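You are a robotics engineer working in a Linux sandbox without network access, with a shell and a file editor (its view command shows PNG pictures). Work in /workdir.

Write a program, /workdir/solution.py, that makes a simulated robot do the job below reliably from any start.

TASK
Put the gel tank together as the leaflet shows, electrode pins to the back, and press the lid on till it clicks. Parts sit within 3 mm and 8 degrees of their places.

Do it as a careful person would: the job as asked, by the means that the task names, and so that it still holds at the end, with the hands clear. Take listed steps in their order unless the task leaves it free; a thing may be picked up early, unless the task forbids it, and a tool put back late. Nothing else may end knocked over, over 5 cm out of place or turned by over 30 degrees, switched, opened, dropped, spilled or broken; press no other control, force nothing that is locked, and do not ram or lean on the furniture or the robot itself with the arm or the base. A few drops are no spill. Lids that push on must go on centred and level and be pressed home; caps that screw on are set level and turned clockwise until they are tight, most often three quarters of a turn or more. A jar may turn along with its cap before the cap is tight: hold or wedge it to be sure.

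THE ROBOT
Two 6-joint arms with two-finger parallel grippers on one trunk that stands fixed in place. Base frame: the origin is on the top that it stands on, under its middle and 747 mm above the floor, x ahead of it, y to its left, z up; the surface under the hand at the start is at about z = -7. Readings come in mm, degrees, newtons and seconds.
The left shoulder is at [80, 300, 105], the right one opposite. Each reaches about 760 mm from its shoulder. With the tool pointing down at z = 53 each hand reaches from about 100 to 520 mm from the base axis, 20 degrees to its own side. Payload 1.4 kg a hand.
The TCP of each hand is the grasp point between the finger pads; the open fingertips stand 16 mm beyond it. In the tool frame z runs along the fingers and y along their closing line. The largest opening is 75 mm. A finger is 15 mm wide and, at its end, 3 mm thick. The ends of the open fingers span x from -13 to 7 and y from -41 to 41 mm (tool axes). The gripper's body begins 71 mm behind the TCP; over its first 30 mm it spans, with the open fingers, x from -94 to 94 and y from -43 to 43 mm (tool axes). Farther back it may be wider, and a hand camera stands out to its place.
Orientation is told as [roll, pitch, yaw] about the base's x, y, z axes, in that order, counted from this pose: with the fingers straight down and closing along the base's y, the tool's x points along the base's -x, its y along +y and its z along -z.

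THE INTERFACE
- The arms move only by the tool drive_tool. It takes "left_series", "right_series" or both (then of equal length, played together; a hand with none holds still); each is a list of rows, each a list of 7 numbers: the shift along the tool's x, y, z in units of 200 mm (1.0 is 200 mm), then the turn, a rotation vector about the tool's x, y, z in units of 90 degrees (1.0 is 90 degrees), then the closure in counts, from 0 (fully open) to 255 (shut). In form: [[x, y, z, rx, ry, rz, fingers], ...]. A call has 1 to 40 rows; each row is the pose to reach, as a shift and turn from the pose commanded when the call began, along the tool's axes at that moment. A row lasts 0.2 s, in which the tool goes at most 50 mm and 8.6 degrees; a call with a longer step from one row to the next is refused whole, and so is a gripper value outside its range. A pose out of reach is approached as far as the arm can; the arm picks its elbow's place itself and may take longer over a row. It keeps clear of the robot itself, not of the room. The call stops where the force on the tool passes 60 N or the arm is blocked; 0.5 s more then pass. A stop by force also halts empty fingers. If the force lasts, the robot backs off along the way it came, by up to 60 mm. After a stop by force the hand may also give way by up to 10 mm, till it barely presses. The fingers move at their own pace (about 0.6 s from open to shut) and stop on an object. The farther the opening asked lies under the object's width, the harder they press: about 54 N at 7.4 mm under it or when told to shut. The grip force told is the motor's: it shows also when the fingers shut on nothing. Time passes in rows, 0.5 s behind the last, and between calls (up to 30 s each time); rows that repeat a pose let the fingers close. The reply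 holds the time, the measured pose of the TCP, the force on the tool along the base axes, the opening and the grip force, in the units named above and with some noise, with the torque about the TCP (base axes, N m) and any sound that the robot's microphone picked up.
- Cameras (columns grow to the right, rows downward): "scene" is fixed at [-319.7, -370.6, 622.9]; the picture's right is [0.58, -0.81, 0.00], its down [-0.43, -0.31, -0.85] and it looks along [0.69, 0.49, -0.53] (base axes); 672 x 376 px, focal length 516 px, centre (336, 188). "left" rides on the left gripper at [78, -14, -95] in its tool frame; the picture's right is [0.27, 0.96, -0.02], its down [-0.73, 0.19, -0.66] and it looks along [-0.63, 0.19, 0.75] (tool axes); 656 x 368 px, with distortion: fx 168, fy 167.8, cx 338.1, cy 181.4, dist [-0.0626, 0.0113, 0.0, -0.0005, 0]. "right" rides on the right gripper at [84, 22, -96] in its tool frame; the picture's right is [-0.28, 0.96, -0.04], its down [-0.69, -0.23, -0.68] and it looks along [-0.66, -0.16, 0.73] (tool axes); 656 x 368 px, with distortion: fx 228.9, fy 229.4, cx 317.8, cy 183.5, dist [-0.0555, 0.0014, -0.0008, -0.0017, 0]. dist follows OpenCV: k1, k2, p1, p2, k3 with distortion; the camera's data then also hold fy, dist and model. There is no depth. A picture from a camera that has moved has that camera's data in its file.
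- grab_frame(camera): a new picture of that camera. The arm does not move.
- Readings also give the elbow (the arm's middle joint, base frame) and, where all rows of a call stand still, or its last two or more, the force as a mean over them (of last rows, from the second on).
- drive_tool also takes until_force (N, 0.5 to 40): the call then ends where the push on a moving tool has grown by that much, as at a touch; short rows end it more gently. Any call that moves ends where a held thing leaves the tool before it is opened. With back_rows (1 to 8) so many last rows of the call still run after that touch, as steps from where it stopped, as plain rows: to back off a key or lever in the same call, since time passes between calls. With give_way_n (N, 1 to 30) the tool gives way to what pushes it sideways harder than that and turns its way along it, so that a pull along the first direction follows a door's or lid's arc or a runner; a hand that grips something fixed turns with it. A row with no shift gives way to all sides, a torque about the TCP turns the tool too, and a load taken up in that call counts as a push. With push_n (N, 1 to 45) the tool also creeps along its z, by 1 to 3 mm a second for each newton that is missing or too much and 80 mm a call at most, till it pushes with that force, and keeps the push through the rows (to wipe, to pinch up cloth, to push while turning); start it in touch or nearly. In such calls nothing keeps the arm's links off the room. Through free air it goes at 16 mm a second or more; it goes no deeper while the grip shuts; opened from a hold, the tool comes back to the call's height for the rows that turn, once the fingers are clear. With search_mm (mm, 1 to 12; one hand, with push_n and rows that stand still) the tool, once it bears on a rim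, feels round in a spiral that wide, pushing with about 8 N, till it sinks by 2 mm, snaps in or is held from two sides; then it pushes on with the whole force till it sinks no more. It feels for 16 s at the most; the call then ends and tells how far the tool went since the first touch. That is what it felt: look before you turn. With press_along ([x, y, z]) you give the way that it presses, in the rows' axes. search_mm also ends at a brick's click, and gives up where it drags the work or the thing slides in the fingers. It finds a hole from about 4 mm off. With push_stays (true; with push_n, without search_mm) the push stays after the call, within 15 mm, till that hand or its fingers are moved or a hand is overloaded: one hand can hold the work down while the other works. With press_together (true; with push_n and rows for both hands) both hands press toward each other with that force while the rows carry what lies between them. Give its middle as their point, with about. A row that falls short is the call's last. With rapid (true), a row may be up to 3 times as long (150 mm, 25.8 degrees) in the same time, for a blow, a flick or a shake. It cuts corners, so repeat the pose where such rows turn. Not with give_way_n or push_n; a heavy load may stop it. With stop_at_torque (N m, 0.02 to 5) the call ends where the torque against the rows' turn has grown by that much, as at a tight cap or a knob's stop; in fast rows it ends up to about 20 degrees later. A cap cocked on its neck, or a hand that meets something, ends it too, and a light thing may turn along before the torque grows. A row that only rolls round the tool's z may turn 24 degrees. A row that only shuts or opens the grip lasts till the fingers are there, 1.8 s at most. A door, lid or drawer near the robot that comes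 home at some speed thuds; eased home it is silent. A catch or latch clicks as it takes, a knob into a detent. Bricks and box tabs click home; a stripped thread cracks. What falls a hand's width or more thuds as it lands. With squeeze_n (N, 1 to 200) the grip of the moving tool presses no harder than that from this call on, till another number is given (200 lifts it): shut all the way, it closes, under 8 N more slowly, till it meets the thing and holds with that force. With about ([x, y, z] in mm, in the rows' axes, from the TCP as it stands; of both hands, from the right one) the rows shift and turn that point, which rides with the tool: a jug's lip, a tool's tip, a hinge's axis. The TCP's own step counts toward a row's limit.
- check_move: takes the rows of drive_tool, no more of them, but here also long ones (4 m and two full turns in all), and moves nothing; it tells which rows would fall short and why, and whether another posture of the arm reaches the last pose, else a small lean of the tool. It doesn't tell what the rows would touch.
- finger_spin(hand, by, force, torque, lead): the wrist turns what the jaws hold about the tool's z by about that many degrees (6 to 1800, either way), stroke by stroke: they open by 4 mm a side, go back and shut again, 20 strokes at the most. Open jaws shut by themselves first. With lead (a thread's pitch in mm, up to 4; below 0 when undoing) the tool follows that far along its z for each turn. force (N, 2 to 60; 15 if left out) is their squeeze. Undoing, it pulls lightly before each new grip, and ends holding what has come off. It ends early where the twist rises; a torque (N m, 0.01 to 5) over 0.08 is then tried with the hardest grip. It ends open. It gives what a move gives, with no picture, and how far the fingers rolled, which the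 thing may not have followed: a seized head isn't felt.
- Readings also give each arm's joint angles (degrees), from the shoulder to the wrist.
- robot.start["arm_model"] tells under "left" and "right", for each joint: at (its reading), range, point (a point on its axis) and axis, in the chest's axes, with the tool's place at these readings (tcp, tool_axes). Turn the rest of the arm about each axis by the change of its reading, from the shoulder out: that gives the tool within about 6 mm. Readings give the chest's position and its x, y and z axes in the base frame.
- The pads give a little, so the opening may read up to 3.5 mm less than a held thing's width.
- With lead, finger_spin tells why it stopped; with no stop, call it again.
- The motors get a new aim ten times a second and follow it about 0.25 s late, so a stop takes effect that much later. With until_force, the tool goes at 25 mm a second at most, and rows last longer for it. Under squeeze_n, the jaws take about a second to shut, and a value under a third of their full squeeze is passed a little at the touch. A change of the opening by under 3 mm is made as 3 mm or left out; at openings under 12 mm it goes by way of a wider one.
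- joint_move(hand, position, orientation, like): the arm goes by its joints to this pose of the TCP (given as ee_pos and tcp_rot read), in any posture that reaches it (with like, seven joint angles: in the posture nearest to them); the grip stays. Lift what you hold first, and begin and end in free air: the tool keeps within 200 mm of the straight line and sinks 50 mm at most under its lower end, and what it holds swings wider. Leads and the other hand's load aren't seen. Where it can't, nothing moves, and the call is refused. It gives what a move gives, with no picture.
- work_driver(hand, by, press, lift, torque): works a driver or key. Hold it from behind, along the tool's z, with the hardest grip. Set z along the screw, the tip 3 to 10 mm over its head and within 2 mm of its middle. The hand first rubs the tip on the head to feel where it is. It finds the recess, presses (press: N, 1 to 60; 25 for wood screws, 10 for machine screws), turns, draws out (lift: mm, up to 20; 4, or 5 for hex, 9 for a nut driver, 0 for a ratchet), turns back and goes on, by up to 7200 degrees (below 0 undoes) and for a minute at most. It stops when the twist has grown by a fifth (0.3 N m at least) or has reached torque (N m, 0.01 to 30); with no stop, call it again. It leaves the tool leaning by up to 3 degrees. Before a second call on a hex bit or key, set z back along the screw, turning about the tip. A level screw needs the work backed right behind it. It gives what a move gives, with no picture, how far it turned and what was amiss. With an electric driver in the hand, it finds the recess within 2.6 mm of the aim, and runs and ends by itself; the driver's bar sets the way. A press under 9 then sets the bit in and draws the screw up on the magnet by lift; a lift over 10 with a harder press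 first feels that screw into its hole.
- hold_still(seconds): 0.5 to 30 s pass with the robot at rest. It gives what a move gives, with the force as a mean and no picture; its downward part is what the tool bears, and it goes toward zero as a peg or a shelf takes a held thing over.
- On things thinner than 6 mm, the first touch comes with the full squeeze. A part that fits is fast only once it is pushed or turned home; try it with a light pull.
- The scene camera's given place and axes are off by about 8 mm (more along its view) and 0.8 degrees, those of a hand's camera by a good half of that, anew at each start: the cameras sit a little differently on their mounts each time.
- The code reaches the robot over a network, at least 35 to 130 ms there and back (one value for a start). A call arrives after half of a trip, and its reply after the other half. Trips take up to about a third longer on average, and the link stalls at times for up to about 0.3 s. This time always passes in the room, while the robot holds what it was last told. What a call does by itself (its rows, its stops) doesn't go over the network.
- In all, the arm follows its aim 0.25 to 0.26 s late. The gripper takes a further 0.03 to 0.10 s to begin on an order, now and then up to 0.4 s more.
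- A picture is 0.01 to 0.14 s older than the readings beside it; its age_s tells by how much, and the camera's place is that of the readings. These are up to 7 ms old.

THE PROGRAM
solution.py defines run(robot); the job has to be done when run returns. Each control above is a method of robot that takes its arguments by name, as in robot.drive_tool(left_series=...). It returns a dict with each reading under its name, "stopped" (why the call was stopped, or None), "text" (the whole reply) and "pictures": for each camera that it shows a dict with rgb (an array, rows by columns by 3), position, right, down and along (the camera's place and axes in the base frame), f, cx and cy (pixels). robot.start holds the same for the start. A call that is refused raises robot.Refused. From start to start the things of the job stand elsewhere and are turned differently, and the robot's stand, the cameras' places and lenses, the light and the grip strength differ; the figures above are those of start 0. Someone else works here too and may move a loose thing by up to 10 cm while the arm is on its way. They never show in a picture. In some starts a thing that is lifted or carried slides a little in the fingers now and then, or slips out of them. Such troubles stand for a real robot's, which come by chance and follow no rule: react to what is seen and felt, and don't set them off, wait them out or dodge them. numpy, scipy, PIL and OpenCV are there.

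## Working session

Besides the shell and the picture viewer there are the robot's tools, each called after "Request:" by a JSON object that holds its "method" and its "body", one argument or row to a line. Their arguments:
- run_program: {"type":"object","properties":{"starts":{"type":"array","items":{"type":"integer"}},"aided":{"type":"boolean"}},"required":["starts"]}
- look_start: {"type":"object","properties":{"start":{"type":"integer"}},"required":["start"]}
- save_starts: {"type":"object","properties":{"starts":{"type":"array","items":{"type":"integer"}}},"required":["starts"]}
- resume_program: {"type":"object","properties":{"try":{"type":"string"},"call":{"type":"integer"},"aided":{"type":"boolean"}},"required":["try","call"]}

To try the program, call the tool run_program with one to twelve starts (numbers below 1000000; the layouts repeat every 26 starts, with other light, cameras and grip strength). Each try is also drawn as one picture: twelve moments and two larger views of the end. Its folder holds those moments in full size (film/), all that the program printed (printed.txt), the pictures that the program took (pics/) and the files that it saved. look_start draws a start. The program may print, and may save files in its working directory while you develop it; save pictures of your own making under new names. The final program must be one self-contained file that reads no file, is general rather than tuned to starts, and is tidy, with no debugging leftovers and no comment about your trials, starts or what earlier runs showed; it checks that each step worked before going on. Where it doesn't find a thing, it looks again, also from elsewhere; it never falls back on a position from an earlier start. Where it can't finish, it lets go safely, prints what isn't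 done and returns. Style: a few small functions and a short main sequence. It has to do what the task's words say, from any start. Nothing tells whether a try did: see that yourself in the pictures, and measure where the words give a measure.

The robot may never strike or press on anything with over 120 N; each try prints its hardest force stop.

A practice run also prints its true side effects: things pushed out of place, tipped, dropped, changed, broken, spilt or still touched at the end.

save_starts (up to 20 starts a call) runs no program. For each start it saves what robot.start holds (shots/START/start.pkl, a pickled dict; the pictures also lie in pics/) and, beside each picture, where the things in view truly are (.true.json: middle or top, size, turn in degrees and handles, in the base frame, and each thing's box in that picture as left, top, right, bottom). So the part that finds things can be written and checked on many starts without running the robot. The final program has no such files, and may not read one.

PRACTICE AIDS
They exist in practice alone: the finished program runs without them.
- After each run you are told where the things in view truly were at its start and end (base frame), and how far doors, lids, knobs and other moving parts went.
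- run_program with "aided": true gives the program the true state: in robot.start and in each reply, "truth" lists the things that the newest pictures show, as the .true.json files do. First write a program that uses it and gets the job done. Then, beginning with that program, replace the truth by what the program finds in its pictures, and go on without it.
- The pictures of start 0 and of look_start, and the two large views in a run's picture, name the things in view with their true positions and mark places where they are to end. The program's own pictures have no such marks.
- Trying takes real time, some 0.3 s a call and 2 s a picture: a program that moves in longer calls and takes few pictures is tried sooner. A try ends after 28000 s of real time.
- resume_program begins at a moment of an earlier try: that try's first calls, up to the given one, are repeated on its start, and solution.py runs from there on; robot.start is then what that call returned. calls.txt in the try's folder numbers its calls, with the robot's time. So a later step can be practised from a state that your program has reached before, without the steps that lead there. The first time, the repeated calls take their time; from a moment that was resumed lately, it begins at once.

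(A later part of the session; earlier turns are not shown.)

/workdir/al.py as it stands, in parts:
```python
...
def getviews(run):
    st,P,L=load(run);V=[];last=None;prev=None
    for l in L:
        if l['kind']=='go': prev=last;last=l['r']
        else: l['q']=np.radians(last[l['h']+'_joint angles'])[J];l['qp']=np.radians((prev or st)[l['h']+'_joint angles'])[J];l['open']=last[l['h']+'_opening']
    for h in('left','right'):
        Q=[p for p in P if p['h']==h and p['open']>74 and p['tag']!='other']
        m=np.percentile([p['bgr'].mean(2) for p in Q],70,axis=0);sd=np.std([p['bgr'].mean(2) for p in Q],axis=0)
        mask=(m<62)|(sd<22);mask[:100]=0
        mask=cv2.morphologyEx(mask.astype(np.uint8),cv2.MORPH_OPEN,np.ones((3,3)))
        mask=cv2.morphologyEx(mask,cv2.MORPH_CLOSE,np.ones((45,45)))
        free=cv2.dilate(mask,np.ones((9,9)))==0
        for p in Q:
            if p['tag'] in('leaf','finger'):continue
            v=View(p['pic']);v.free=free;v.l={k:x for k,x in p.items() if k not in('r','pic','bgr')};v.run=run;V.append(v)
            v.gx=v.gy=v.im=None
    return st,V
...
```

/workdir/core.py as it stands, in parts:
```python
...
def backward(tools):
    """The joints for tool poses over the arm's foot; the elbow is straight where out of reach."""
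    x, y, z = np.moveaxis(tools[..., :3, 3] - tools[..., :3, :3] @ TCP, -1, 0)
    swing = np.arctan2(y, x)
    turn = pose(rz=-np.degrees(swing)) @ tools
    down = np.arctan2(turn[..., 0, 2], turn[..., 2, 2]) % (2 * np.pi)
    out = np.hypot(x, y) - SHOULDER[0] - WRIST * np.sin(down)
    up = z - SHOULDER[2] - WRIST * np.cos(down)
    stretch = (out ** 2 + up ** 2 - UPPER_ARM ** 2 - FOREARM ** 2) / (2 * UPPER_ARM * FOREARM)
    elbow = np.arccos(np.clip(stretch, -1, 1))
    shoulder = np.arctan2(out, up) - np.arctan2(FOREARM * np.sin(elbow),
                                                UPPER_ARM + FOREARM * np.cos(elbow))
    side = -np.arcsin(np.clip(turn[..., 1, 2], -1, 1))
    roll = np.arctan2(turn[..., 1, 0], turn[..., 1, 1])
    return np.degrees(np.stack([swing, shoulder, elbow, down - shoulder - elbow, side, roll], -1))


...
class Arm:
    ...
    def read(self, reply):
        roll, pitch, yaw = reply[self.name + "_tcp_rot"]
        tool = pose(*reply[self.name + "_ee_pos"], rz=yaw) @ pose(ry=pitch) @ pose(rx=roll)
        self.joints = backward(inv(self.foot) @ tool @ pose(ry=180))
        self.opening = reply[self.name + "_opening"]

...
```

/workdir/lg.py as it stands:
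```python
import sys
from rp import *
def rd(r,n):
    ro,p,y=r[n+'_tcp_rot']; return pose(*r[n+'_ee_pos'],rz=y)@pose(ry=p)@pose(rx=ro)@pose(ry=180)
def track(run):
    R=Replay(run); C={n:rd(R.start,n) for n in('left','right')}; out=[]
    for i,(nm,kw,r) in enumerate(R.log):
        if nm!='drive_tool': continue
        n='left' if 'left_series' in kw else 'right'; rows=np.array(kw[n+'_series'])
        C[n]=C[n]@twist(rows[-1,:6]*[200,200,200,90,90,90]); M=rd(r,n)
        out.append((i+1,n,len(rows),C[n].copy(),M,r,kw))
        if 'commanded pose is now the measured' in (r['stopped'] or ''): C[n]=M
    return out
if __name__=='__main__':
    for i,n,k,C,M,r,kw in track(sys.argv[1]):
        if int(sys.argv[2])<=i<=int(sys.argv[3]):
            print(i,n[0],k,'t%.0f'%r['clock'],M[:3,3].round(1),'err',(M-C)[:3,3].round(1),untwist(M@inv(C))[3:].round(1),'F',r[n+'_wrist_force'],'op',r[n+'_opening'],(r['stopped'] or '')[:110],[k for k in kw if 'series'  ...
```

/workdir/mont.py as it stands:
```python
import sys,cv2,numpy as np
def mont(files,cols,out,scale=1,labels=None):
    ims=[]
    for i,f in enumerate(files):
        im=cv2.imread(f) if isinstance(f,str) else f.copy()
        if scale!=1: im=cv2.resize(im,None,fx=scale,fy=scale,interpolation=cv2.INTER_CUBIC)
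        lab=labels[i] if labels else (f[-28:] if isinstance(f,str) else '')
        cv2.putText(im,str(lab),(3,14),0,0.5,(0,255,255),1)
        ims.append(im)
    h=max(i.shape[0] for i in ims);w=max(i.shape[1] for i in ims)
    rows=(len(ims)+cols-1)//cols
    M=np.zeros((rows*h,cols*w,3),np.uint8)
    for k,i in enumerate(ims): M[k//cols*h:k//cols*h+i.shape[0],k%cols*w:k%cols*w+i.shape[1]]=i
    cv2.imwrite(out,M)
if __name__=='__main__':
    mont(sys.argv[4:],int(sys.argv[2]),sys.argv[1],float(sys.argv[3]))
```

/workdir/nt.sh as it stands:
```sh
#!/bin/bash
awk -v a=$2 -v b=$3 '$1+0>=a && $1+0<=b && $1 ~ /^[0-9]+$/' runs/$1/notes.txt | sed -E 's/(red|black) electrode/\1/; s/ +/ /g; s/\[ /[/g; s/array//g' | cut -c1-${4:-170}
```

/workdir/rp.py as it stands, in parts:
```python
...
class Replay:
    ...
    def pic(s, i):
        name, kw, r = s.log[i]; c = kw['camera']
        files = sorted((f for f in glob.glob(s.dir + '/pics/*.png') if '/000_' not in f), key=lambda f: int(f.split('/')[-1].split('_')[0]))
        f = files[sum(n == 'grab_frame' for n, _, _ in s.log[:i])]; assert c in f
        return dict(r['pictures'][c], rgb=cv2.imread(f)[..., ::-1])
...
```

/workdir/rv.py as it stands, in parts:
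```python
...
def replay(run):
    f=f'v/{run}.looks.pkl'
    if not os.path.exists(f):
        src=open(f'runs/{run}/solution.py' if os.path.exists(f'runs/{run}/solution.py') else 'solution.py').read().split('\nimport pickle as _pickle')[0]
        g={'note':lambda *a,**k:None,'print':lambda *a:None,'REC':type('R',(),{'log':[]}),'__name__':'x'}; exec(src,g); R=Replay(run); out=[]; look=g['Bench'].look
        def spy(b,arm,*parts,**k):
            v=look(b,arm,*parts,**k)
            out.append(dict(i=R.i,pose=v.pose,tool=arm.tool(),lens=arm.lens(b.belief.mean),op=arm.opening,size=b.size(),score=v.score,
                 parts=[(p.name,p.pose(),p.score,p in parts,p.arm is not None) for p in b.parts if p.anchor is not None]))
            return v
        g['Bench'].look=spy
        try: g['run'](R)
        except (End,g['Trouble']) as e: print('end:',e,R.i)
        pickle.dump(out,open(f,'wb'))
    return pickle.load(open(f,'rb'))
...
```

```bash
cd /workdir && cat > oor.py <<'EOF'
from rp import *
import re,sys
from lg import track
for d in sorted(sum((glob.glob(f'runs/{a}*') for a in sys.argv[1:]),[])):
    T=track(d[5:]); k=0
    for j,(i,n,rows,C,M,r,kw) in enumerate(T):
        for l in r['text'].split('\n'):
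            if 'out of reach' in l or 'leant' in l:
                k+=1
                if k<=3:
                    nx=next((t for t in T[j+1:] if t[1]==n),T[j])
                    print(d[5:],i,rows,l.replace('hand out of reach, approached as far as the arm can','')[:170],r[n+'_joint angles'],'err',(M-C)[:3,3].round(),'next',(nx[4]-nx[3])[:3,3].round())
EOF
python3 oor.py 015 016 017 018
```

```text
015_start8 303 13 left : row 4 (row 4: joint 4 at its end (1 is at the shoulder); short by 4.0 mm and 2.0 degrees) [48.7, 54.4, 0.0, 31.4, 87.2, 93.7, 43.2] err [ 0. -2.  2.] next [-0.  0.  1.]
018_start13 73 13 right : row 12 (row 12: joint 6 at its end (1 is at the shoulder); short by 4.0 mm and 2.0 degrees) [70.1, 30.5, 0.0, 62.1, 78.6, 92.7, -117.0] err [-6. 12. -2.] next [-6. 11. -1.]
018_start13 75 7 right : row 7 (row 7: joint 6 at its end (1 is at the shoulder); short by 4.0 mm and 4.0 degrees) [73.9, -0.8, 0.0, 118.8, 8.6, 103.2, -116.2] err [-6. 13. -6.] next [-6. 13. -4.]
018_start13 83 34 right : row 32 (row 32: joint 4 at its end (1 is at the shoulder); short by 20.0 mm and 7.0 degrees) [-22.7, -39.1, 0.0, 113.2, 87.5, 98.0, 0.3] err [-47.  16.  13.] next [-47.  16.  13.]
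018_start21 206 6 left : row 2 (row 2: the arm would meet the robot's body; short by 3.0 mm and 0.0 degrees) [88.7, 13.9, 0.0, 137.3, 51.3, 141.9, -60.8] err [-1.  1.  5.] next [-1.  1. 11.]
018_start21 207 5 left : row 2 (row 2: the arm would meet the robot's body; short by 5.0 mm and 0.0 degrees) [88.7, 13.9, 0.0, 137.3, 51.3, 141.9, -60.8] err [-1.  1. 11.] next [ 0.  0. 11.]
018_start7 112 6 right : row 2 (row 2: the arm would meet the robot's body; short by 4.0 mm and 0.0 degrees) [-7.9, -32.0, 0.0, 144.1, 52.3, 91.8, 13.4] err [-2.  0. 10.] next [-2. -0.  9.]
018_start7 120 6 right : row 4 (row 4: the arm would meet the robot's body; short by 4.0 mm and 0.0 degrees) [-7.9, -32.1, 0.0, 144.0, 52.1, 91.9, 13.4] err [-2.  1. 12.] next [-1.  0. 20.]
018_start7 121 6 right : row 2 (row 2: the arm would meet the robot's body; short by 5.0 mm and 0.0 degrees) [-7.9, -32.1, 0.0, 144.0, 52.1, 91.9, 13.4] err [-1.  0. 20.] next [-1.  0. 19.]
```

```bash
cd /workdir && ./nt.sh 018_start18 194 260 170 | grep -v sighting; echo; ./nt.sh 018_start4 74 130 170 | grep -v sighting
```

```text
194 TROUBLE DROP black black electrode sc 0.8 at [145.6 84.4 142.3 -1.4 14.7 -160.4] op 0.0 F [-0.1 -0.1 -0.5] hand [0.0 0.0 0.0 0.0 -0.0 0.0]
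206 refound black sc 0.8 at [130.7 119.3 4.5 78.8 60.7 -80.7] op 75.0 F [-1.9 -1.1 -0.9]
206 plan [('right', np.float64(56.00000000000001), 75, ([-51.1, -73.4])), ('left', np.float64(56.0), 45, ([-210.0, -110.0])), ('left', 11, 5, ([-92.0, 0.0]))] black sc 0.
208 sight k0.75 black sc 0.67 at [131.4 119.6 4.7 79.2 60.9 -80.6] op 75.0 F [1.6 0.0 0.6]
212 sight k0.74 black sc 0.48 at [131.4 119.6 4.6 79.6 61.4 -80.0] op 68.0 F [-1.1 -0.6 1.2]
214 pregrip [-0.3 0.6 0.4 0.0 0.2 0.0]
215 sight k0.66 black sc 0.37 at [131.7 119.7 4.6 80.1 61.5 -79.9] op 68.0 F [-0.3 0.5 -0.9]
215 TROUBLE the black is not where it was black electrode sc 0.37 at [131.7 119.7 4.6 80.1 61.5 -79.9] op 68.0 F [-0.3 0.5 -0.9]
227 refound black sc 0.37 at [131.0 119.6 5.4 79.5 60.9 -80.4] op 75.0 F [-1.4 0.3 0.1]
227 plan [('right', np.float64(56.00000000000001), 75, ([-51.1, -73.4])), ('left', np.float64(56.0), 45, ([-210.0, -110.0])), ('left', 11, 5, ([-92.0, 0.0]))] black sc 0.
229 sight k0.72 black sc 0.67 at [131.3 119.1 5.4 79.6 61.1 -80.4] op 75.0 F [0.6 0.5 0.3]
233 sight k0.72 black sc 0.52 at [131.4 119.2 5.3 80.0 61.4 -80.1] op 68.0 F [-0.5 0.5 0.1]
235 pregrip [-0.3 -0.1 -1.4 -0.1 -0.0 0.0]
236 sight k0.66 black sc 0.42 at [131.6 119.2 5.2 80.1 61.6 -79.9] op 68.0 F [3.4 1.0 1.0]
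237 TROUBLE the jaws missed the black black electrode sc 0.42 at [131.6 119.2 5.2 80.1 61.6 -79.9] op 0.0 F [0.2 -0.1 0.1]
249 refound black sc 0.42 at [131.1 119.6 5.3 79.4 61.0 -80.5] op 74.6 F [-2.9 -0.2 -2.1]
249 plan [('right', np.float64(56.00000000000001), 75, ([-51.1, -73.4])), ('left', np.float64(56.0), 45, ([-210.0, -110.0])), ('left', 11, 5, ([-92.0, 0.0]))] black sc 0.
251 sight k0.72 black sc 0.67 at [131.4 119.2 5.3 79.6 61.0 -80.5] op 74.6 F [0.7 0.2 -0.4]
255 sight k0.73 black sc 0.53 at [131.4 119.1 5.3 79.8 61.4 -80.1] op 68.5 F [-0.2 -0.6 0.2]
257 pregrip [-0.1 -0.2 -0.6 0.0 0.0 0.1]
258 sight k0.65 black sc 0.41 at [131.6 119.2 5.2 80.0 61.8 -80.0] op 68.5 F [-1.5 -0.5 -0.3]
259 TROUBLE the jaws missed the black black electrode sc 0.41 at [131.6 119.2 5.2 80.0 61.8 -80.0] op 0.0 F [0.4 -0.1 -0.3]

 74 TROUBLE DROP red red electrode sc 0.72 at [-192.4 -63.4 138.9 5.2 6.2 4.2] op 0.0 F [-0.1 -0.1 -0.2] hand [-0.0 0.0 -0.0 0.0 0.0 0.0]
 87 refound red sc 0.72 at [-179.8 23.1 5.0 84.4 11.0 -144.3] op 75.0 F [1.1 -1.7 2.0]
 87 plan [('left', np.float64(56.0), 30, ([-30.0, -110.0])), ('right', 11, 0, ([92.0, 0.0]))] red sc 0.72 at [-179.8 23.1 5.0 84.4 11.0 -144.3] op 75.0 F [1.1 -1.7 2.0]
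 89 sight k0.75 red sc 0.68 at [-179.4 23.2 5.1 84.5 11.5 -144.1] op 75.0 F [3.9 -2.3 1.4]
 93 sight k0.73 red sc 0.62 at [-179.7 22.9 4.8 83.6 11.6 -144.8] op 72.1 F [-1.7 -0.5 -0.3]
 95 pregrip [0.0 -0.2 0.3 -0.3 0.1 -0.1]
 96 shifted 6.0 0.44 0.70 red sc 0.62 at [-179.7 22.9 4.8 83.6 11.6 -144.8] op 72.1 F [-1.2 1.0 -2.9]
 96 sight k0.67 red sc 0.7 at [-170.1 28.0 7.6 92.3 11.8 -141.7] op 72.1 F [-1.2 1.0 -2.9]
 98 sight k0.67 red sc 0.7 at [-169.1 26.0 8.0 92.3 13.3 -140.3] op 53.7 F [-0.5 0.4 0.2] hand [-0.1 0.0 0.1 -0.2 -0.5 0.3]
100 TROUBLE the left arm was stopped: stopped in row 5 (left hand): the held thing left the tool; the commanded pose is now the measured one red sc 0.7 at [-169.3 26.2 10
112 refound red sc 0.7 at [-189.5 40.2 7.8 79.1 27.8 -134.3] op 75.0 F [-0.9 2.0 -0.7]
112 plan [('left', np.float64(56.0), 30, ([-30.0, -110.0])), ('right', 11, 0, ([92.0, 0.0]))] red sc 0.7 at [-189.5 40.2 7.8 79.1 27.8 -134.3] op 75.0 F [-0.9 2.0 -0.7]
114 sight k0.77 red sc 0.74 at [-189.2 40.6 8.0 79.1 27.9 -134.0] op 75.0 F [0.8 -0.9 1.2]
118 sight k0.73 red sc 0.64 at [-189.3 40.5 8.3 79.2 27.9 -134.0] op 61.0 F [0.5 0.7 1.0]
120 pregrip [1.0 -1.3 0.1 0.1 0.4 0.0]
121 sight k0.70 red sc 0.55 at [-189.2 40.6 8.1 79.1 28.0 -134.1] op 61.0 F [-0.9 1.0 0.0]
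123 sight k0.70 red sc 0.63 at [-188.1 38.4 7.6 78.7 27.7 -134.6] op 53.6 F [-0.5 0.1 0.4] hand [-0.1 -0.1 0.1 -0.2 0.4 0.2]
125 TROUBLE the left arm was stopped: stopped in row 5 (left hand): the held thing left the tool; the commanded pose is now the measured one red sc 0.63 at [-188.2 39.0 1
```

```bash
cd /workdir && python3 - <<'EOF'
from rp import *
R=Replay('018_start4'); calls=[89,93,96,98,121,123]
mont([R.pic(i-1)['rgb'][...,::-1].copy() for i in calls],3,'v/a.png',1,[str(i) for i in calls])
EOF
python3 lg.py 018_start4 94 100 | cut -c1-150; python3 lg.py 018_start4 120 125 | cut -c1-150
```

```text
94 l 5 t229 [345.8 114.5  69.2] err [ 0.6  1.  -1.5] [0.2 0.2 0.3] F [0.6, 0.2, -0.2] op 72.1  
95 l 8 t231 [345.1 113.3  44.6] err [-0.3  0.  -0.7] [0.1 0.1 0.2] F [-1.2, 1.0, -2.9] op 72.1  
97 l 4 t233 [345.  113.5  44.8] err [-0.4  0.2 -0.5] [0.2 0.1 0. ] F [-0.5, 0.7, 0.8] op 53.7  
99 l 4 t234 [342.9 115.8  61.2] err [-2.2  2.2 -5.4] [0.4 1.1 0.1] F [-3.1, 0.9, -3.1] op 53.7  
100 l 5 t237 [345.7 115.2 137.4] err [ 0.3  0.6 -1.8] [0.1 0.3 0. ] F [-0.8, 0.5, -0.3] op 0.0 stopped in row 5 (left hand): the held thing left the t
120 l 8 t297 [348.6 119.9  47.7] err [-1.4 -0.5 -0.3] [ 0.1  0.3 -0.1] F [-0.9, 1.0, 0.0] op 61.0  
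122 l 4 t299 [348.4 119.5  47.6] err [-1.6 -0.9 -0.4] [ 0.   0.2 -0.2] F [-1.0, -0.1, -0.1] op 53.6  
124 l 3 t301 [345.6 121.3  62.6] err [-2.9  1.2 -5.9] [ 0.4  1.  -0.1] F [-0.1, 0.0, -3.3] op 53.6  
125 l 5 t303 [349.6 120.5 139.3] err [ 0.4 -0.5 -4.1] [-0.2  0.1 -0. ] F [-0.6, 0.6, 0.0] op 0.0 stopped in row 5 (left hand): the held thing left the
```

View /workdir/v/a.png

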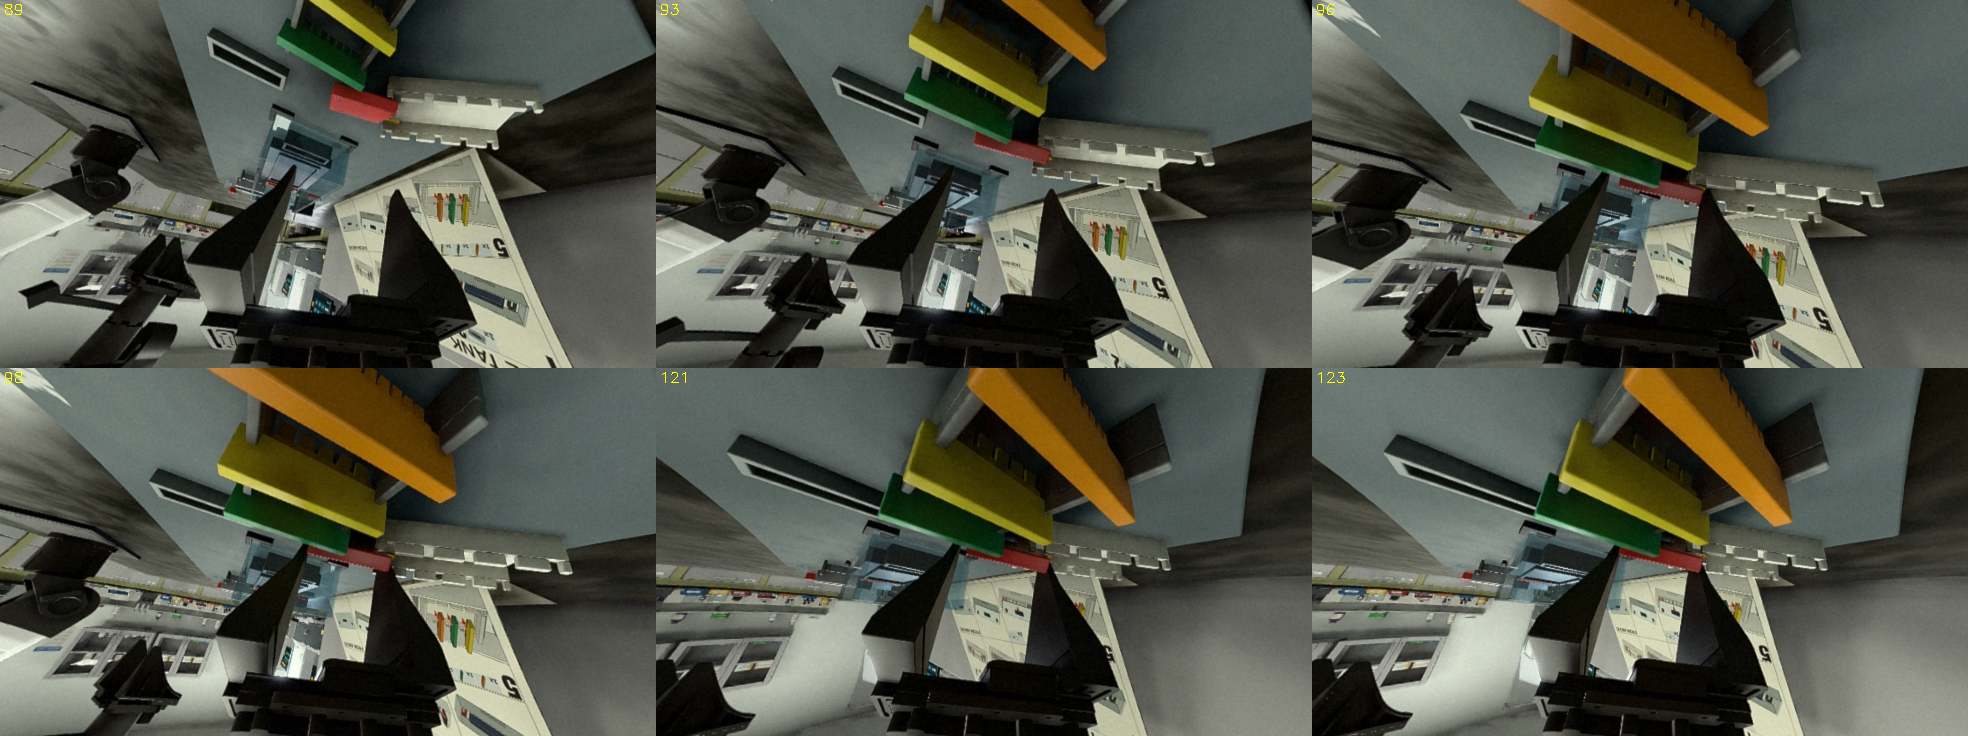

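```bash
cd /workdir && sed -i 's/s\/array\/\/g/s\/array\/\/g; s\/np.float64\/\/g; s\/0{6,}1\/\/g/' nt.sh; ./nt.sh 018_start4 335 381 150 | grep -v sighting; echo; ./nt.sh 018_start9 335 335 150| tail -3; echo; ./nt.sh 018_start15 416 464 150 | grep -v sighting | head -24; echo; ./nt.sh 018_start7 661 661 150 | tail -4; echo; ./nt.sh 018_start7 965 1000 150 | grep -v sighting | head -22
```

```text
335 TROUBLE DROP gate gate sc 0.52 at [158.3 -61.2 110.6 -0.1 -0.0 0.2] op 0.0 F [0.8 0.3 -0.2] hand [0.0 -0.0 0.0 -0.0 -0.0 0.0]
347 refound gate sc 0.52 at [171.5 -61.2 9.2 41.6 0.7 -175.0] op 74.6 F [1.3 0.9 0.9]
347 plan [('left', 6, 30, ([-52.1, 0.1]))] gate sc 0.52 at [171.5 -61.2 9.2 41.6 0.7 -175.0] op 74.6 F [1.3 0.9 0.9]
350 sight k0.66 gate sc 0.49 at [171.9 -61.4 9.3 -41.7 -0.8 175.1] op 74.8 F [-0.3 3.2 -1.1]
354 sight k0.65 gate sc 0.45 at [171.8 -61.3 9.3 -41.7 -0.9 175.0] op 13.4 F [1.2 -2.2 0.9]
356 pregrip [-5.5 1.1 -8.3 -0.5 -0.4 0.6]
357 sight k0.61 gate sc 0.36 at [172.0 -61.3 9.3 41.6 0.9 -175.1] op 13.4 F [-3.9 11.8 -0.3]
357 TROUBLE the gate is not where it was gate sc 0.36 at [172.0 -61.3 9.3 41.6 0.9 -175.1] op 13.4 F [-3.9 11.8 -0.3]
370 refound gate sc 0.36 at [142.9 -60.7 6.0 38.6 1.8 175.3] op 74.6 F [3.6 0.2 1.8]
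370 plan [('right', 6, 5, ([-52.1, 0.1]))] gate sc 0.36 at [142.9 -60.7 6.0 38.6 1.8 175.3] op 74.6 F [3.6 0.2 1.8]
372 sight k0.60 gate sc 0.6 at [143.5 -60.6 6.0 38.1 1.8 175.4] op 74.6 F [1.4 -0.4 1.6]
376 sight k0.53 gate sc 0.52 at [143.6 -60.5 6.1 38.0 1.7 175.8] op 24.0 F [-0.2 0.5 0.6]
378 pregrip [0.7 0.4 -0.1 -0.2 0.2 0.2]
379 sight k0.50 gate sc 0.52 at [144.0 -60.8 6.3 38.1 1.7 175.9] op 24.0 F [-2.2 0.2 0.0]
380 TROUBLE the jaws missed the gate gate sc 0.52 at [144.0 -60.8 6.3 38.1 1.7 175.9] op 8.8 F [-0.2 2.1 1.8]

335 sighting gate 0.55 room -2.5 [10.8 -52.4 15.0 15.4 -14.0 89.2]
335 refound gate sc 0.72 at [145.1 -52.3 0.1 46.5 -28.5 109.6] op 75.1 F [1.1 -0.2 1.2]
335 TROUBLE no grip brings the gate to its place gate sc 0.72 at [145.1 -52.3 0.1 46.5 -28.5 109.6] op 75.1 F [1.1 -0.2 1.2]

416 refound gate sc 0.74 at [149.3 -81.4 20.7 -58.9 -0.1 0.2] op 75.0 F [0.3 0.5 -0.8]
416 plan [('right', 6, 40, ([-52.4, 0.1]))] gate sc 0.74 at [149.3 -81.4 20.7 -58.9 -0.1 0.2] op 75.0 F [0.3 0.5 -0.8]
418 sight k0.67 gate sc 0.55 at [149.6 -81.4 20.6 -59.1 0.1 -0.5] op 75.0 F [-5.5 -2.6 -1.2]
422 shifted 6.0 0.59 0.86 gate sc 0.55 at [149.5 -81.4 20.6 -59.1 0.1 -0.5] op 13.3 F [0.9 -0.6 -0.2]
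422 sight k0.73 gate sc 0.86 at [154.1 -81.6 20.3 -59.2 -4.3 -7.8] op 13.3 F [0.9 -0.6 -0.2]
424 pregrip [1.9 1.1 -0.5 -0.1 0.5 0.1]
425 shifted 6.0 0.20 0.57 gate sc 0.86 at [154.1 -81.6 20.3 -59.2 -4.3 -7.8] op 13.3 F [-1.5 0.1 -0.9]
425 sight k0.72 gate sc 0.57 at [156.3 -82.4 18.5 -61.2 -0.6 -8.4] op 13.3 F [-1.5 0.1 -0.9]
427 shifted 5 0.56 0.88 gate sc 0.57 at [152.5 -82.0 18.3 -61.4 -4.0 -7.8] op 5.0 F [-1.0 0.2 -0.1] hand [0.0 0.0 0.0 0.0 0.0 0.0]
427 sight k0.72 gate sc 0.88 at [157.7 -82.4 19.6 -60.6 -8.7 -17.4] op 5.0 F [-1.0 0.2 -0.1] hand [0.3 -5.2 -0.6 6.1 -0.3 8.1]
430 sight k0.67 gate sc 0.76 at [157.1 -80.1 114.2 -53.9 -5.9 -17.2] op 5.0 F [1.8 -0.3 -1.4] hand [0.3 -5.2 -0.4 6.0 0.0 8.2]
432 sight k0.64 gate sc 0.63 at [-50.6 -1.7 96.6 -1.3 -0.9 0.2] op 5.0 F [1.4 0.9 -0.1] hand [0.6 -5.1 -0.7 6.0 0.3 8.2]
434 sight k0.60 gate sc 0.68 at [-51.5 -1.1 62.7 -0.2 0.1 0.2] op 5.0 F [0.4 0.2 0.7] hand [0.8 -5.0 -1.1 6.0 0.3 8.2]
436 sight k0.59 gate sc 0.63 at [-52.0 -2.1 55.6 0.0 -0.3 0.3] op 5.0 F [-0.1 0.8 -0.3] hand [0.9 -4.9 -1.6 6.0 -0.2 8.2]
438 sight k0.59 gate sc 0.71 at [-52.7 -0.5 57.6 0.3 -0.3 0.2] op 5.0 F [0.2 0.3 -0.8] hand [1.0 -4.9 -1.8 6.1 -0.3 8.1]
439 down 19 creep gate sc 0.71 at [0.2 0.3 19.4 -0.0 0.1 -0.1] op 5.0 F [-2.0 -1.2 -1.9] hand [1.0 -4.9 -1.8 6.1 -0.3 8.1]
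440 down 11 creep gate sc 0.71 at [-0.3 0.1 11.6 0.1 0.2 0.0] op 5.0 F [0.4 0.5 -0.4] hand [1.0 -4.9 -1.8 6.1 -0.3 8.1]
441 down 3 creep gate sc 0.71 at [-1.6 1.9 7.4 0.4 0.7 -0.1] op 5.0 F [-2.2 -1.0 3.4] hand [1.0 -4.9 -1.8 6.1 -0.3 8.1]
442 down -3 creep gate sc 0.71 at [-6.4 5.0 8.0 1.4 1.9 0.0] op 5.0 F [-1.1 -0.8 3.0] hand [1.0 -4.9 -1.8 6.1 -0.3 8.1]
443 down -3 steady gate sc 0.71 at [-7.1 5.7 8.1 1.6 1.7 0.1] op 5.0 F [0.4 0.4 3.3] hand [1.0 -4.9 -1.8 6.1 -0.3 8.1]
445 sight k0.60 gate sc 0.42 at [-52.2 0.5 43.1 -0.2 -0.0 0.3] op 5.0 F [-0.5 -0.2 -1.2] hand [1.1 -4.8 -1.8 6.1 -0.1 8.1]
446 down 5 creep gate sc 0.42 at [0.0 -0.2 6.6 -0.2 0.0 -0.1] op 5.0 F [-1.3 -2.5 -1.0] hand [1.1 -4.8 -1.8 6.1 -0.1 8.1]
447 down -3 creep gate sc 0.42 at [0.1 1.9 6.0 0.7 0.1 0.0] op 5.0 F [1.3 3.1 5.3] hand [1.1 -4.8 -1.8 6.1 -0.1 8.1]
448 down -3 steady gate sc 0.42 at [0.2 1.8 5.8 1.0 0.0 -0.0] op 5.0 F [-1.8 -2.6 3.0] hand [1.1 -4.8 -1.8 6.1 -0.1 8.1]

661 sighting black 0.72 room -0.2 [175.4 68.5 26.4 -0.2 -105.4 -145.0]
661 sighting black 0.59 room -1.0 [174.3 67.6 27.5 -3.4 -109.2 -142.2]
661 refound black sc 0.81 at [175.4 68.5 26.4 -0.2 -105.4 -145.0] op 75.1 F [-3.2 -0.9 -1.8]
661 TROUBLE no grip brings the black to its place black electrode sc 0.81 at [175.4 68.5 26.4 -0.2 -105.4 -145.0] op 75.1 F [-3.2 -0.9 -1.8]

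965 refound comb sc 0.81 at [-265.1 -30.0 19.7 1.5 45.3 -2.6] op 75.1 F [1.9 -0.8 0.5]
965 plan [('left', 64, 25, ([25.5, -0.2]))] comb sc 0.81 at [-265.1 -30.0 19.7 1.5 45.3 -2.6] op 75.1 F [1.9 -0.8 0.5]
967 sight k0.76 comb sc 0.59 at [-266.1 -29.7 19.6 1.6 45.3 -2.8] op 75.1 F [-0.4 0.8 -0.8]
971 sight k0.85 comb sc 0.5 at [-266.1 -29.5 19.6 1.8 45.6 -3.6] op 75.1 F [-0.9 0.7 -0.5]
973 pregrip [0.9 0.2 -0.8 0.0 0.3 -0.2]
974 shifted 6.0 0.50 0.78 comb sc 0.5 at [-266.2 -29.5 19.5 1.8 45.6 -3.6] op 75.1 F [-0.4 0.5 0.9]
974 sight k0.86 comb sc 0.78 at [-264.7 -30.1 19.9 1.0 45.7 -1.8] op 75.1 F [-0.4 0.5 0.9]
976 sight k0.87 comb sc 0.73 at [-264.4 -29.5 19.3 1.1 45.3 -2.2] op 62.5 F [-0.2 0.2 0.2] hand [0.1 -0.0 0.5 0.9 -0.3 -0.9]
979 sight k0.79 comb sc 0.6 at [-262.8 -27.1 95.3 0.4 46.2 -2.2] op 62.5 F [-2.8 1.8 -2.3] hand [0.1 -0.0 0.6 1.1 0.0 -1.0]
981 sight k0.67 comb sc 0.64 at [19.5 -0.4 98.5 0.2 0.3 0.5] op 62.5 F [-2.1 4.2 -1.2] hand [0.0 -0.0 0.9 1.0 -0.4 -0.9]
983 sight k0.69 comb sc 0.6 at [23.7 0.5 55.4 -0.1 0.2 0.5] op 62.5 F [6.7 -7.0 1.5] hand [-0.1 -0.0 1.1 1.0 -0.6 -0.9]
985 sight k0.71 comb sc 0.58 at [26.0 -1.0 58.1 0.1 0.0 0.3] op 62.5 F [-2.1 1.5 -1.2] hand [-0.1 -0.0 1.3 0.9 -0.7 -0.9]
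987 sight k0.70 comb sc 0.59 at [26.7 -0.3 57.4 -0.0 -0.3 0.4] op 62.5 F [0.9 -1.2 -0.5] hand [-0.1 -0.0 1.4 0.9 -0.8 -0.9]
989 sight k0.73 comb sc 0.58 at [25.7 -1.0 57.3 0.1 0.0 0.3] op 62.5 F [0.9 -1.1 -0.6] hand [-0.2 -0.0 1.5 0.9 -0.9 -0.8]
991 sight k0.71 comb sc 0.61 at [25.7 0.5 58.3 0.2 -0.1 0.2] op 62.5 F [0.8 -0.7 0.2] hand [-0.2 -0.0 1.5 0.9 -1.0 -0.8]
992 down 18 creep comb sc 0.61 at [1.8 1.1 22.5 0.4 -0.6 -0.1] op 62.5 F [1.9 -2.1 3.4] hand [-0.2 -0.0 1.5 0.9 -1.0 -0.8]
993 down 10 creep comb sc 0.61 at [5.3 3.0 20.5 1.1 -1.8 -0.3] op 62.5 F [0.2 -0.2 3.5] hand [-0.2 -0.0 1.5 0.9 -1.0 -0.8]
994 down 10 steady comb sc 0.61 at [5.3 2.9 20.5 1.1 -1.9 -0.2] op 62.5 F [-0.8 1.5 1.5] hand [-0.2 -0.0 1.5 0.9 -1.0 -0.8]
996 sight k0.70 comb sc 0.61 at [25.1 0.3 58.1 -0.1 -0.2 0.5] op 62.5 F [-1.1 2.2 0.0] hand [-0.2 -0.0 1.5 0.9 -1.0 -0.8]
997 down 17 creep comb sc 0.61 at [1.7 2.2 22.6 0.6 -0.9 0.1] op 62.5 F [4.3 -7.8 4.4] hand [-0.2 -0.0 1.5 0.9 -1.0 -0.8]
998 down 9 creep comb sc 0.61 at [4.7 2.5 20.2 1.2 -1.7 -0.1] op 62.5 F [-2.4 3.4 1.6] hand [-0.2 -0.0 1.5 0.9 -1.0 -0.8]
999 down 9 steady comb sc 0.61 at [5.4 2.6 20.5 1.3 -1.6 -0.2] op 62.5 F [-0.2 0.3 3.5] hand [-0.2 -0.0 1.5 0.9 -1.0 -0.8]
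```

```bash
cd /workdir && python3 - <<'EOF'
from rp import *
L=[('4',354),('4',376),('9',333),('15',430),('7',971),('7',1046)]
ims=[]
for s,i in L:
    R=Replay('018_start'+s)
    while R.log[i-1][0]!='grab_frame': i+=1
    ims.append(R.pic(i-1)['rgb'][...,::-1].copy())
mont(ims,3,'v/a.png',1,[f'{s}:{i}' for s,i in L])
EOF
grep stuck runs/018_start7/printed.txt | grep comb | head -12 | tr '\n' ';'
```

```text
994 comb stuck 20 (0, 0);999 comb stuck 20 (0, 0);1010 comb stuck 19 (0, 2);1020 comb stuck 16 (0, -2);1030 comb stuck 18 (1.5, 0);1040 comb stuck 21 (-1.5, 0);1045 comb stuck 18 (0, 4);1049 comb stuck 21 (0, -4);1058 comb stuck 18 (2, 2.5);1066 comb stuck 21 (-2, -2.5);1071 comb stuck 16 (2, -2.5);1082 comb stuck 10 (-2, 2.5);
```

View /workdir/v/a.png

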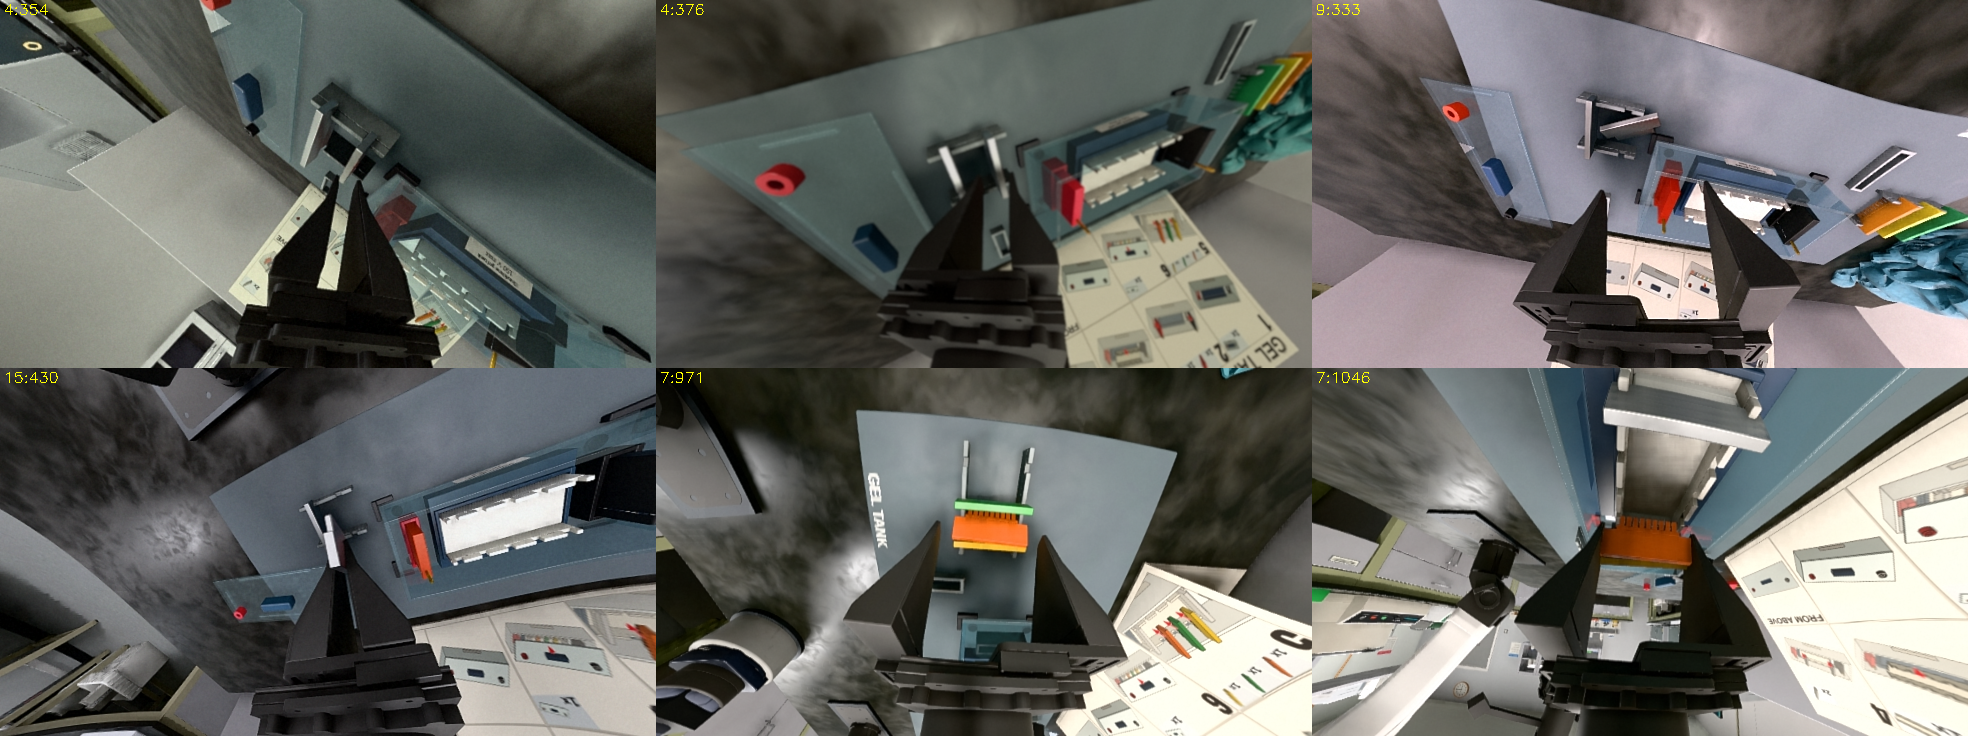

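```bash
cd /workdir
python3 - <<'EOF'
import re
s=open('/workdir/rv.py').read()
s=s.replace("R=Replay(run); out=[]; look","R=Replay(run); R.log=R.log[:int(os.environ.get('UPTO',99999))]; out=[]; look")
open('/workdir/rv.py','w').write(s)
EOF
UPTO=440 timeout 570 python3 rv.py 018_start15 418 422 425 427 430 432 434 438
```

```text
(no output)
```

View /workdir/v/a.png

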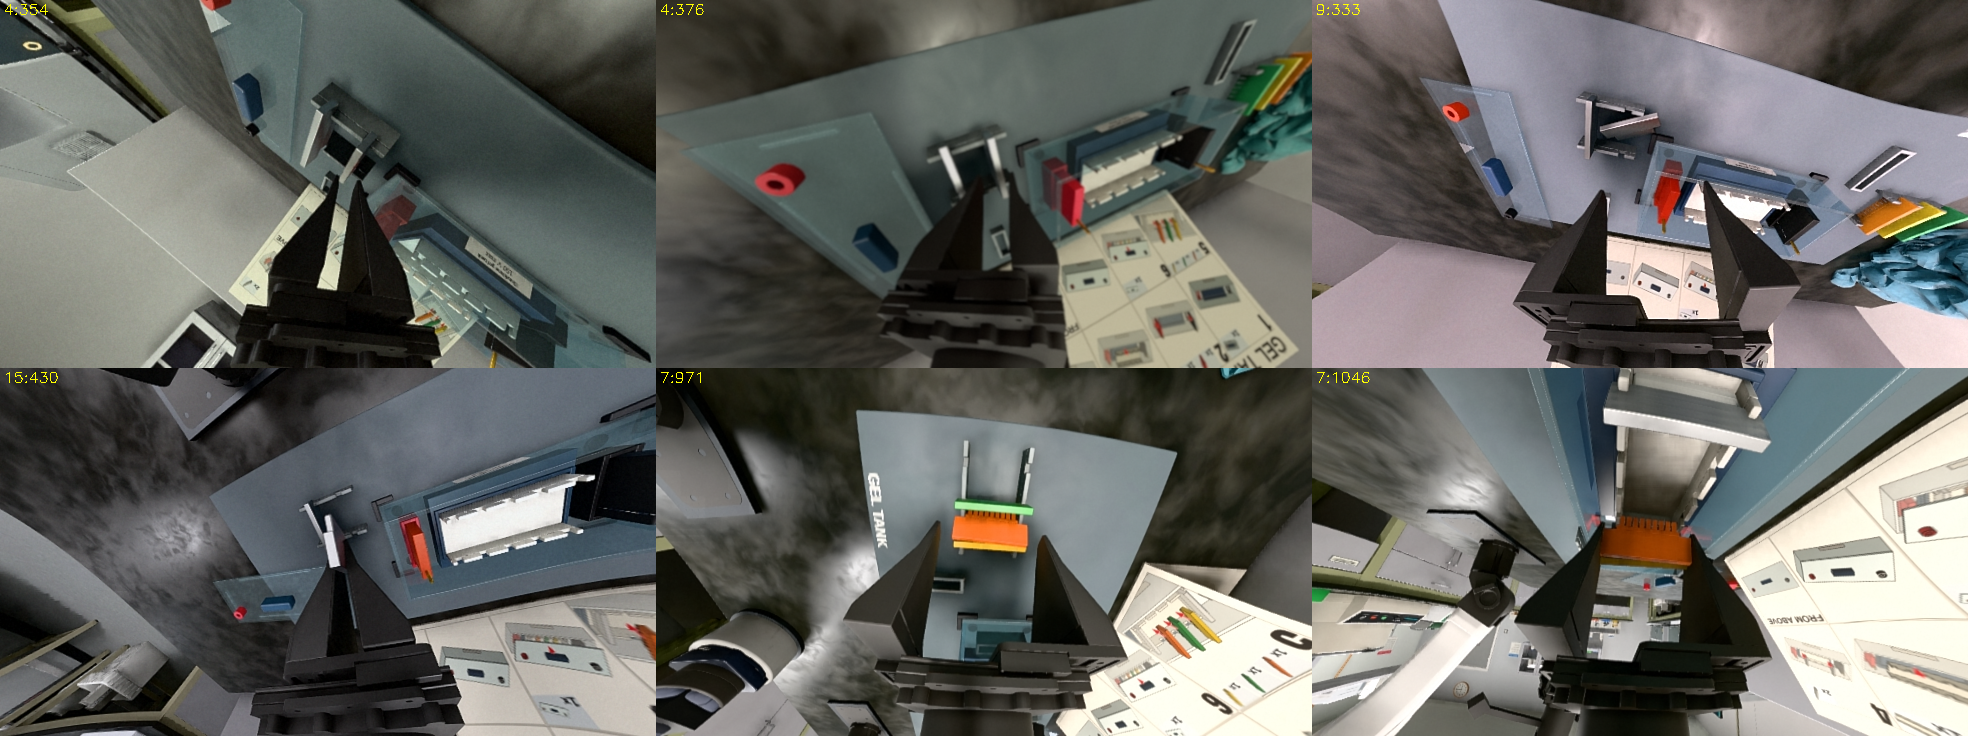

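```bash
cd /workdir && for d in runs/016_* runs/018_*; do grep -A1 'shifted 5 ' $d/notes.txt | grep -v '^--' | paste - - | grep hand | sed -E 's/ +/ /g; s/ sc .* op/ op/; s/F \[[^]]*\]//' | sed "s|^|${d#runs/} |" | head -4; done | cut -c1-130; python3 - <<'EOF'
from rp import *
J={'left':[],'right':[]}
for d in sorted(glob.glob('runs/01[56]_*')):
    R=Replay(d[5:])
    for n,k,r in R.log:
        if n=='drive_tool':
            a='left' if 'left_series' in k else 'right'; J[a].append(r[a+'_joint angles'])
for a in J: print(a,np.min(J[a],0),np.max(J[a],0))
EOF
grep -h "robot's body" /dev/null; python3 - <<'EOF'
from rp import *
import re
for s in (7,13,21):
    R=Replay(f'018_start{s}'); last=None
    for i,(n,k,r) in enumerate(R.log):
        if n=='drive_tool' and ("robot's body" in r['text'] or 'other arm' in r['text']):
            a='left' if 'left_series' in k else 'right'; j=np.array(r[a+'_joint angles'])
            if last is None or abs(j-last).max()>12: print(s,i+1,a,j,r[a+'_ee_pos'],r[a+'_tcp_rot']); last=j
EOF
```

```text
018_start15 427 shifted 5 0.56 0.88 gate op 5.0  hand [ 0.3 -5.2 -0.6 6.1 -0.3 8.1]
018_start21 155 shifted 5 0.37 0.76 black electrode op 53.9  hand [-0.2 1.3 0.1 6.2 -0.4 -3.4]
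left [ -30.7  -28.3    0.    30.7   16.9   67.2 -111. ] [ 73.   59.2   0.  138.8  88.3 124.2  91.3]
right [ -38.1  -29.3    0.    34.3   22.2   65.1 -112.6] [ 72.1  56.6   0.  150.2  86.1 123.6 109.7]
7 112 right [ -7.9 -32.    0.  144.1  52.3  91.8  13.4] [212.2, -316.0, 49.1] [2.0, -15.5, -21.8]
7 453 right [ -1.2 -33.7   0.  143.3  66.8  99.   46.4] [169.4, -297.0, 54.5] [-3.6, -9.0, -47.6]
7 457 right [ -3.  -30.8   0.  139.7  74.3  89.3 114. ] [202.5, -265.3, 68.9] [-3.2, -0.7, -117.0]
7 462 right [ -5.2 -30.6   0.  139.9  77.   93.   86.2] [170.1, -274.8, 67.4] [-6.5, -2.6, -91.1]
13 153 right [88.1 43.8  0.  57.7 73.3 88.   9.3] [61.1, 133.1, 62.6] [2.8, -4.8, 78.8]
13 157 right [ 83.5  45.    0.   56.2  72.3  72.1 -71.3] [102.1, 170.8, 57.7] [-0.6, -19.0, 156.0]
13 183 right [ 88.5   3.2   0.   89.9  82.5  69.8 -51.3] [41.8, -25.6, 172.3] [9.4, -18.5, 139.2]
13 234 right [121.8 -11.8   0.   85.4  86.3  82.4 -17.5] [-67.0, -111.3, 249.7] [0.9, -21.4, 140.4]
13 261 right [129.1   0.9   0.   80.5  79.6  83.4 -28. ] [-127.5, -66.7, 224.0] [-3.5, -19.8, 158.8]
13 287 right [131.7  20.5   0.   70.   54.4  87.8 -35. ] [-236.7, 61.0, 192.0] [-20.4, -29.2, 172.9]
13 306 right [133.1  46.5   0.   19.8  86.7  80.6 -75.7] [-280.1, 84.9, 216.4] [-24.6, -14.7, -145.7]
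13 342 right [132.   19.    0.   63.1  83.5 119.6 -19.8] [-105.1, 25.9, 232.8] [-32.4, -4.1, 149.1]
13 353 right [134.9  26.    0.   57.5  73.8 112.2 -38.7] [-177.2, 63.0, 215.7] [-31.0, -4.8, 170.4]
13 363 right [136.   42.2   0.   24.6  88.  117.5 -42.3] [-197.8, 92.3, 250.5] [-36.6, -2.0, 172.7]
13 392 right [143.6 -40.7   0.  147.9  17.8 140.1 -83.8] [-22.9, -45.8, 201.8] [-66.8, 20.4, -173.5]
13 407 right [125.8 -30.2   0.  145.8  12.4 101.6 -16.9] [-73.8, -35.8, 103.8] [-29.9, -45.8, 149.9]
13 418 right [133.9 -17.3   0.  121.1  27.9 106.5 -30.8] [-124.9, -8.7, 177.2] [-40.4, -32.9, 169.7]
13 427 right [132.6 -29.1   0.  133.7  32.3 110.1 -37.1] [-61.9, -45.9, 147.0] [-41.8, -23.2, 170.7]
13 434 right [132.5  -8.9   0.  109.1  42.9 121.6  22.4] [-111.6, -5.4, 177.2] [-13.2, -45.5, 105.0]
13 445 right [ 132.2   41.7    0.    34.8   80.3  142.4 -105.2] [-150.2, 166.3, 291.3] [-18.6, 53.7, -143.6]
13 462 right [ 131.6   47.8    0.    20.3   86.7  142.4 -101.6] [-146.4, 170.3, 305.3] [-26.3, 52.0, -152.4]
13 514 right [129.5  70.2   0.    8.1  86.6 167.5  45.4] [-140.0, 187.1, 158.9] [-66.3, -58.7, 112.3]
13 515 right [128.6  65.3   0.    7.8  87.2 167.9  60.3] [-134.5, 191.8, 198.7] [-39.8, -75.1, 83.5]
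13 635 right [140.2   6.1   0.  150.  -24.1 135.9 -99.9] [-94.1, 22.9, 67.7] [-54.4, 37.0, -160.8]
13 638 right [134.4  21.5   0.  135.7 -43.7 135.6 -80.1] [-120.7, 97.2, 77.4] [-73.7, 7.0, 178.5]
13 667 right [145.8  11.2   0.  162.4 -67.  149.9 -77. ] [-70.8, -11.3, 83.3] [-81.7, 1.5, 175.1]
13 684 right [147.8  27.3   0.  156.5 -85.  166.8 -76.7] [-62.5, -19.8, 70.3] [-88.0, -4.7, 160.7]
21 206 left [ 88.7  13.9   0.  137.3  51.3 141.9 -60.8] [218.4, 125.1, 48.5] [2.2, 55.2, -159.3]
```

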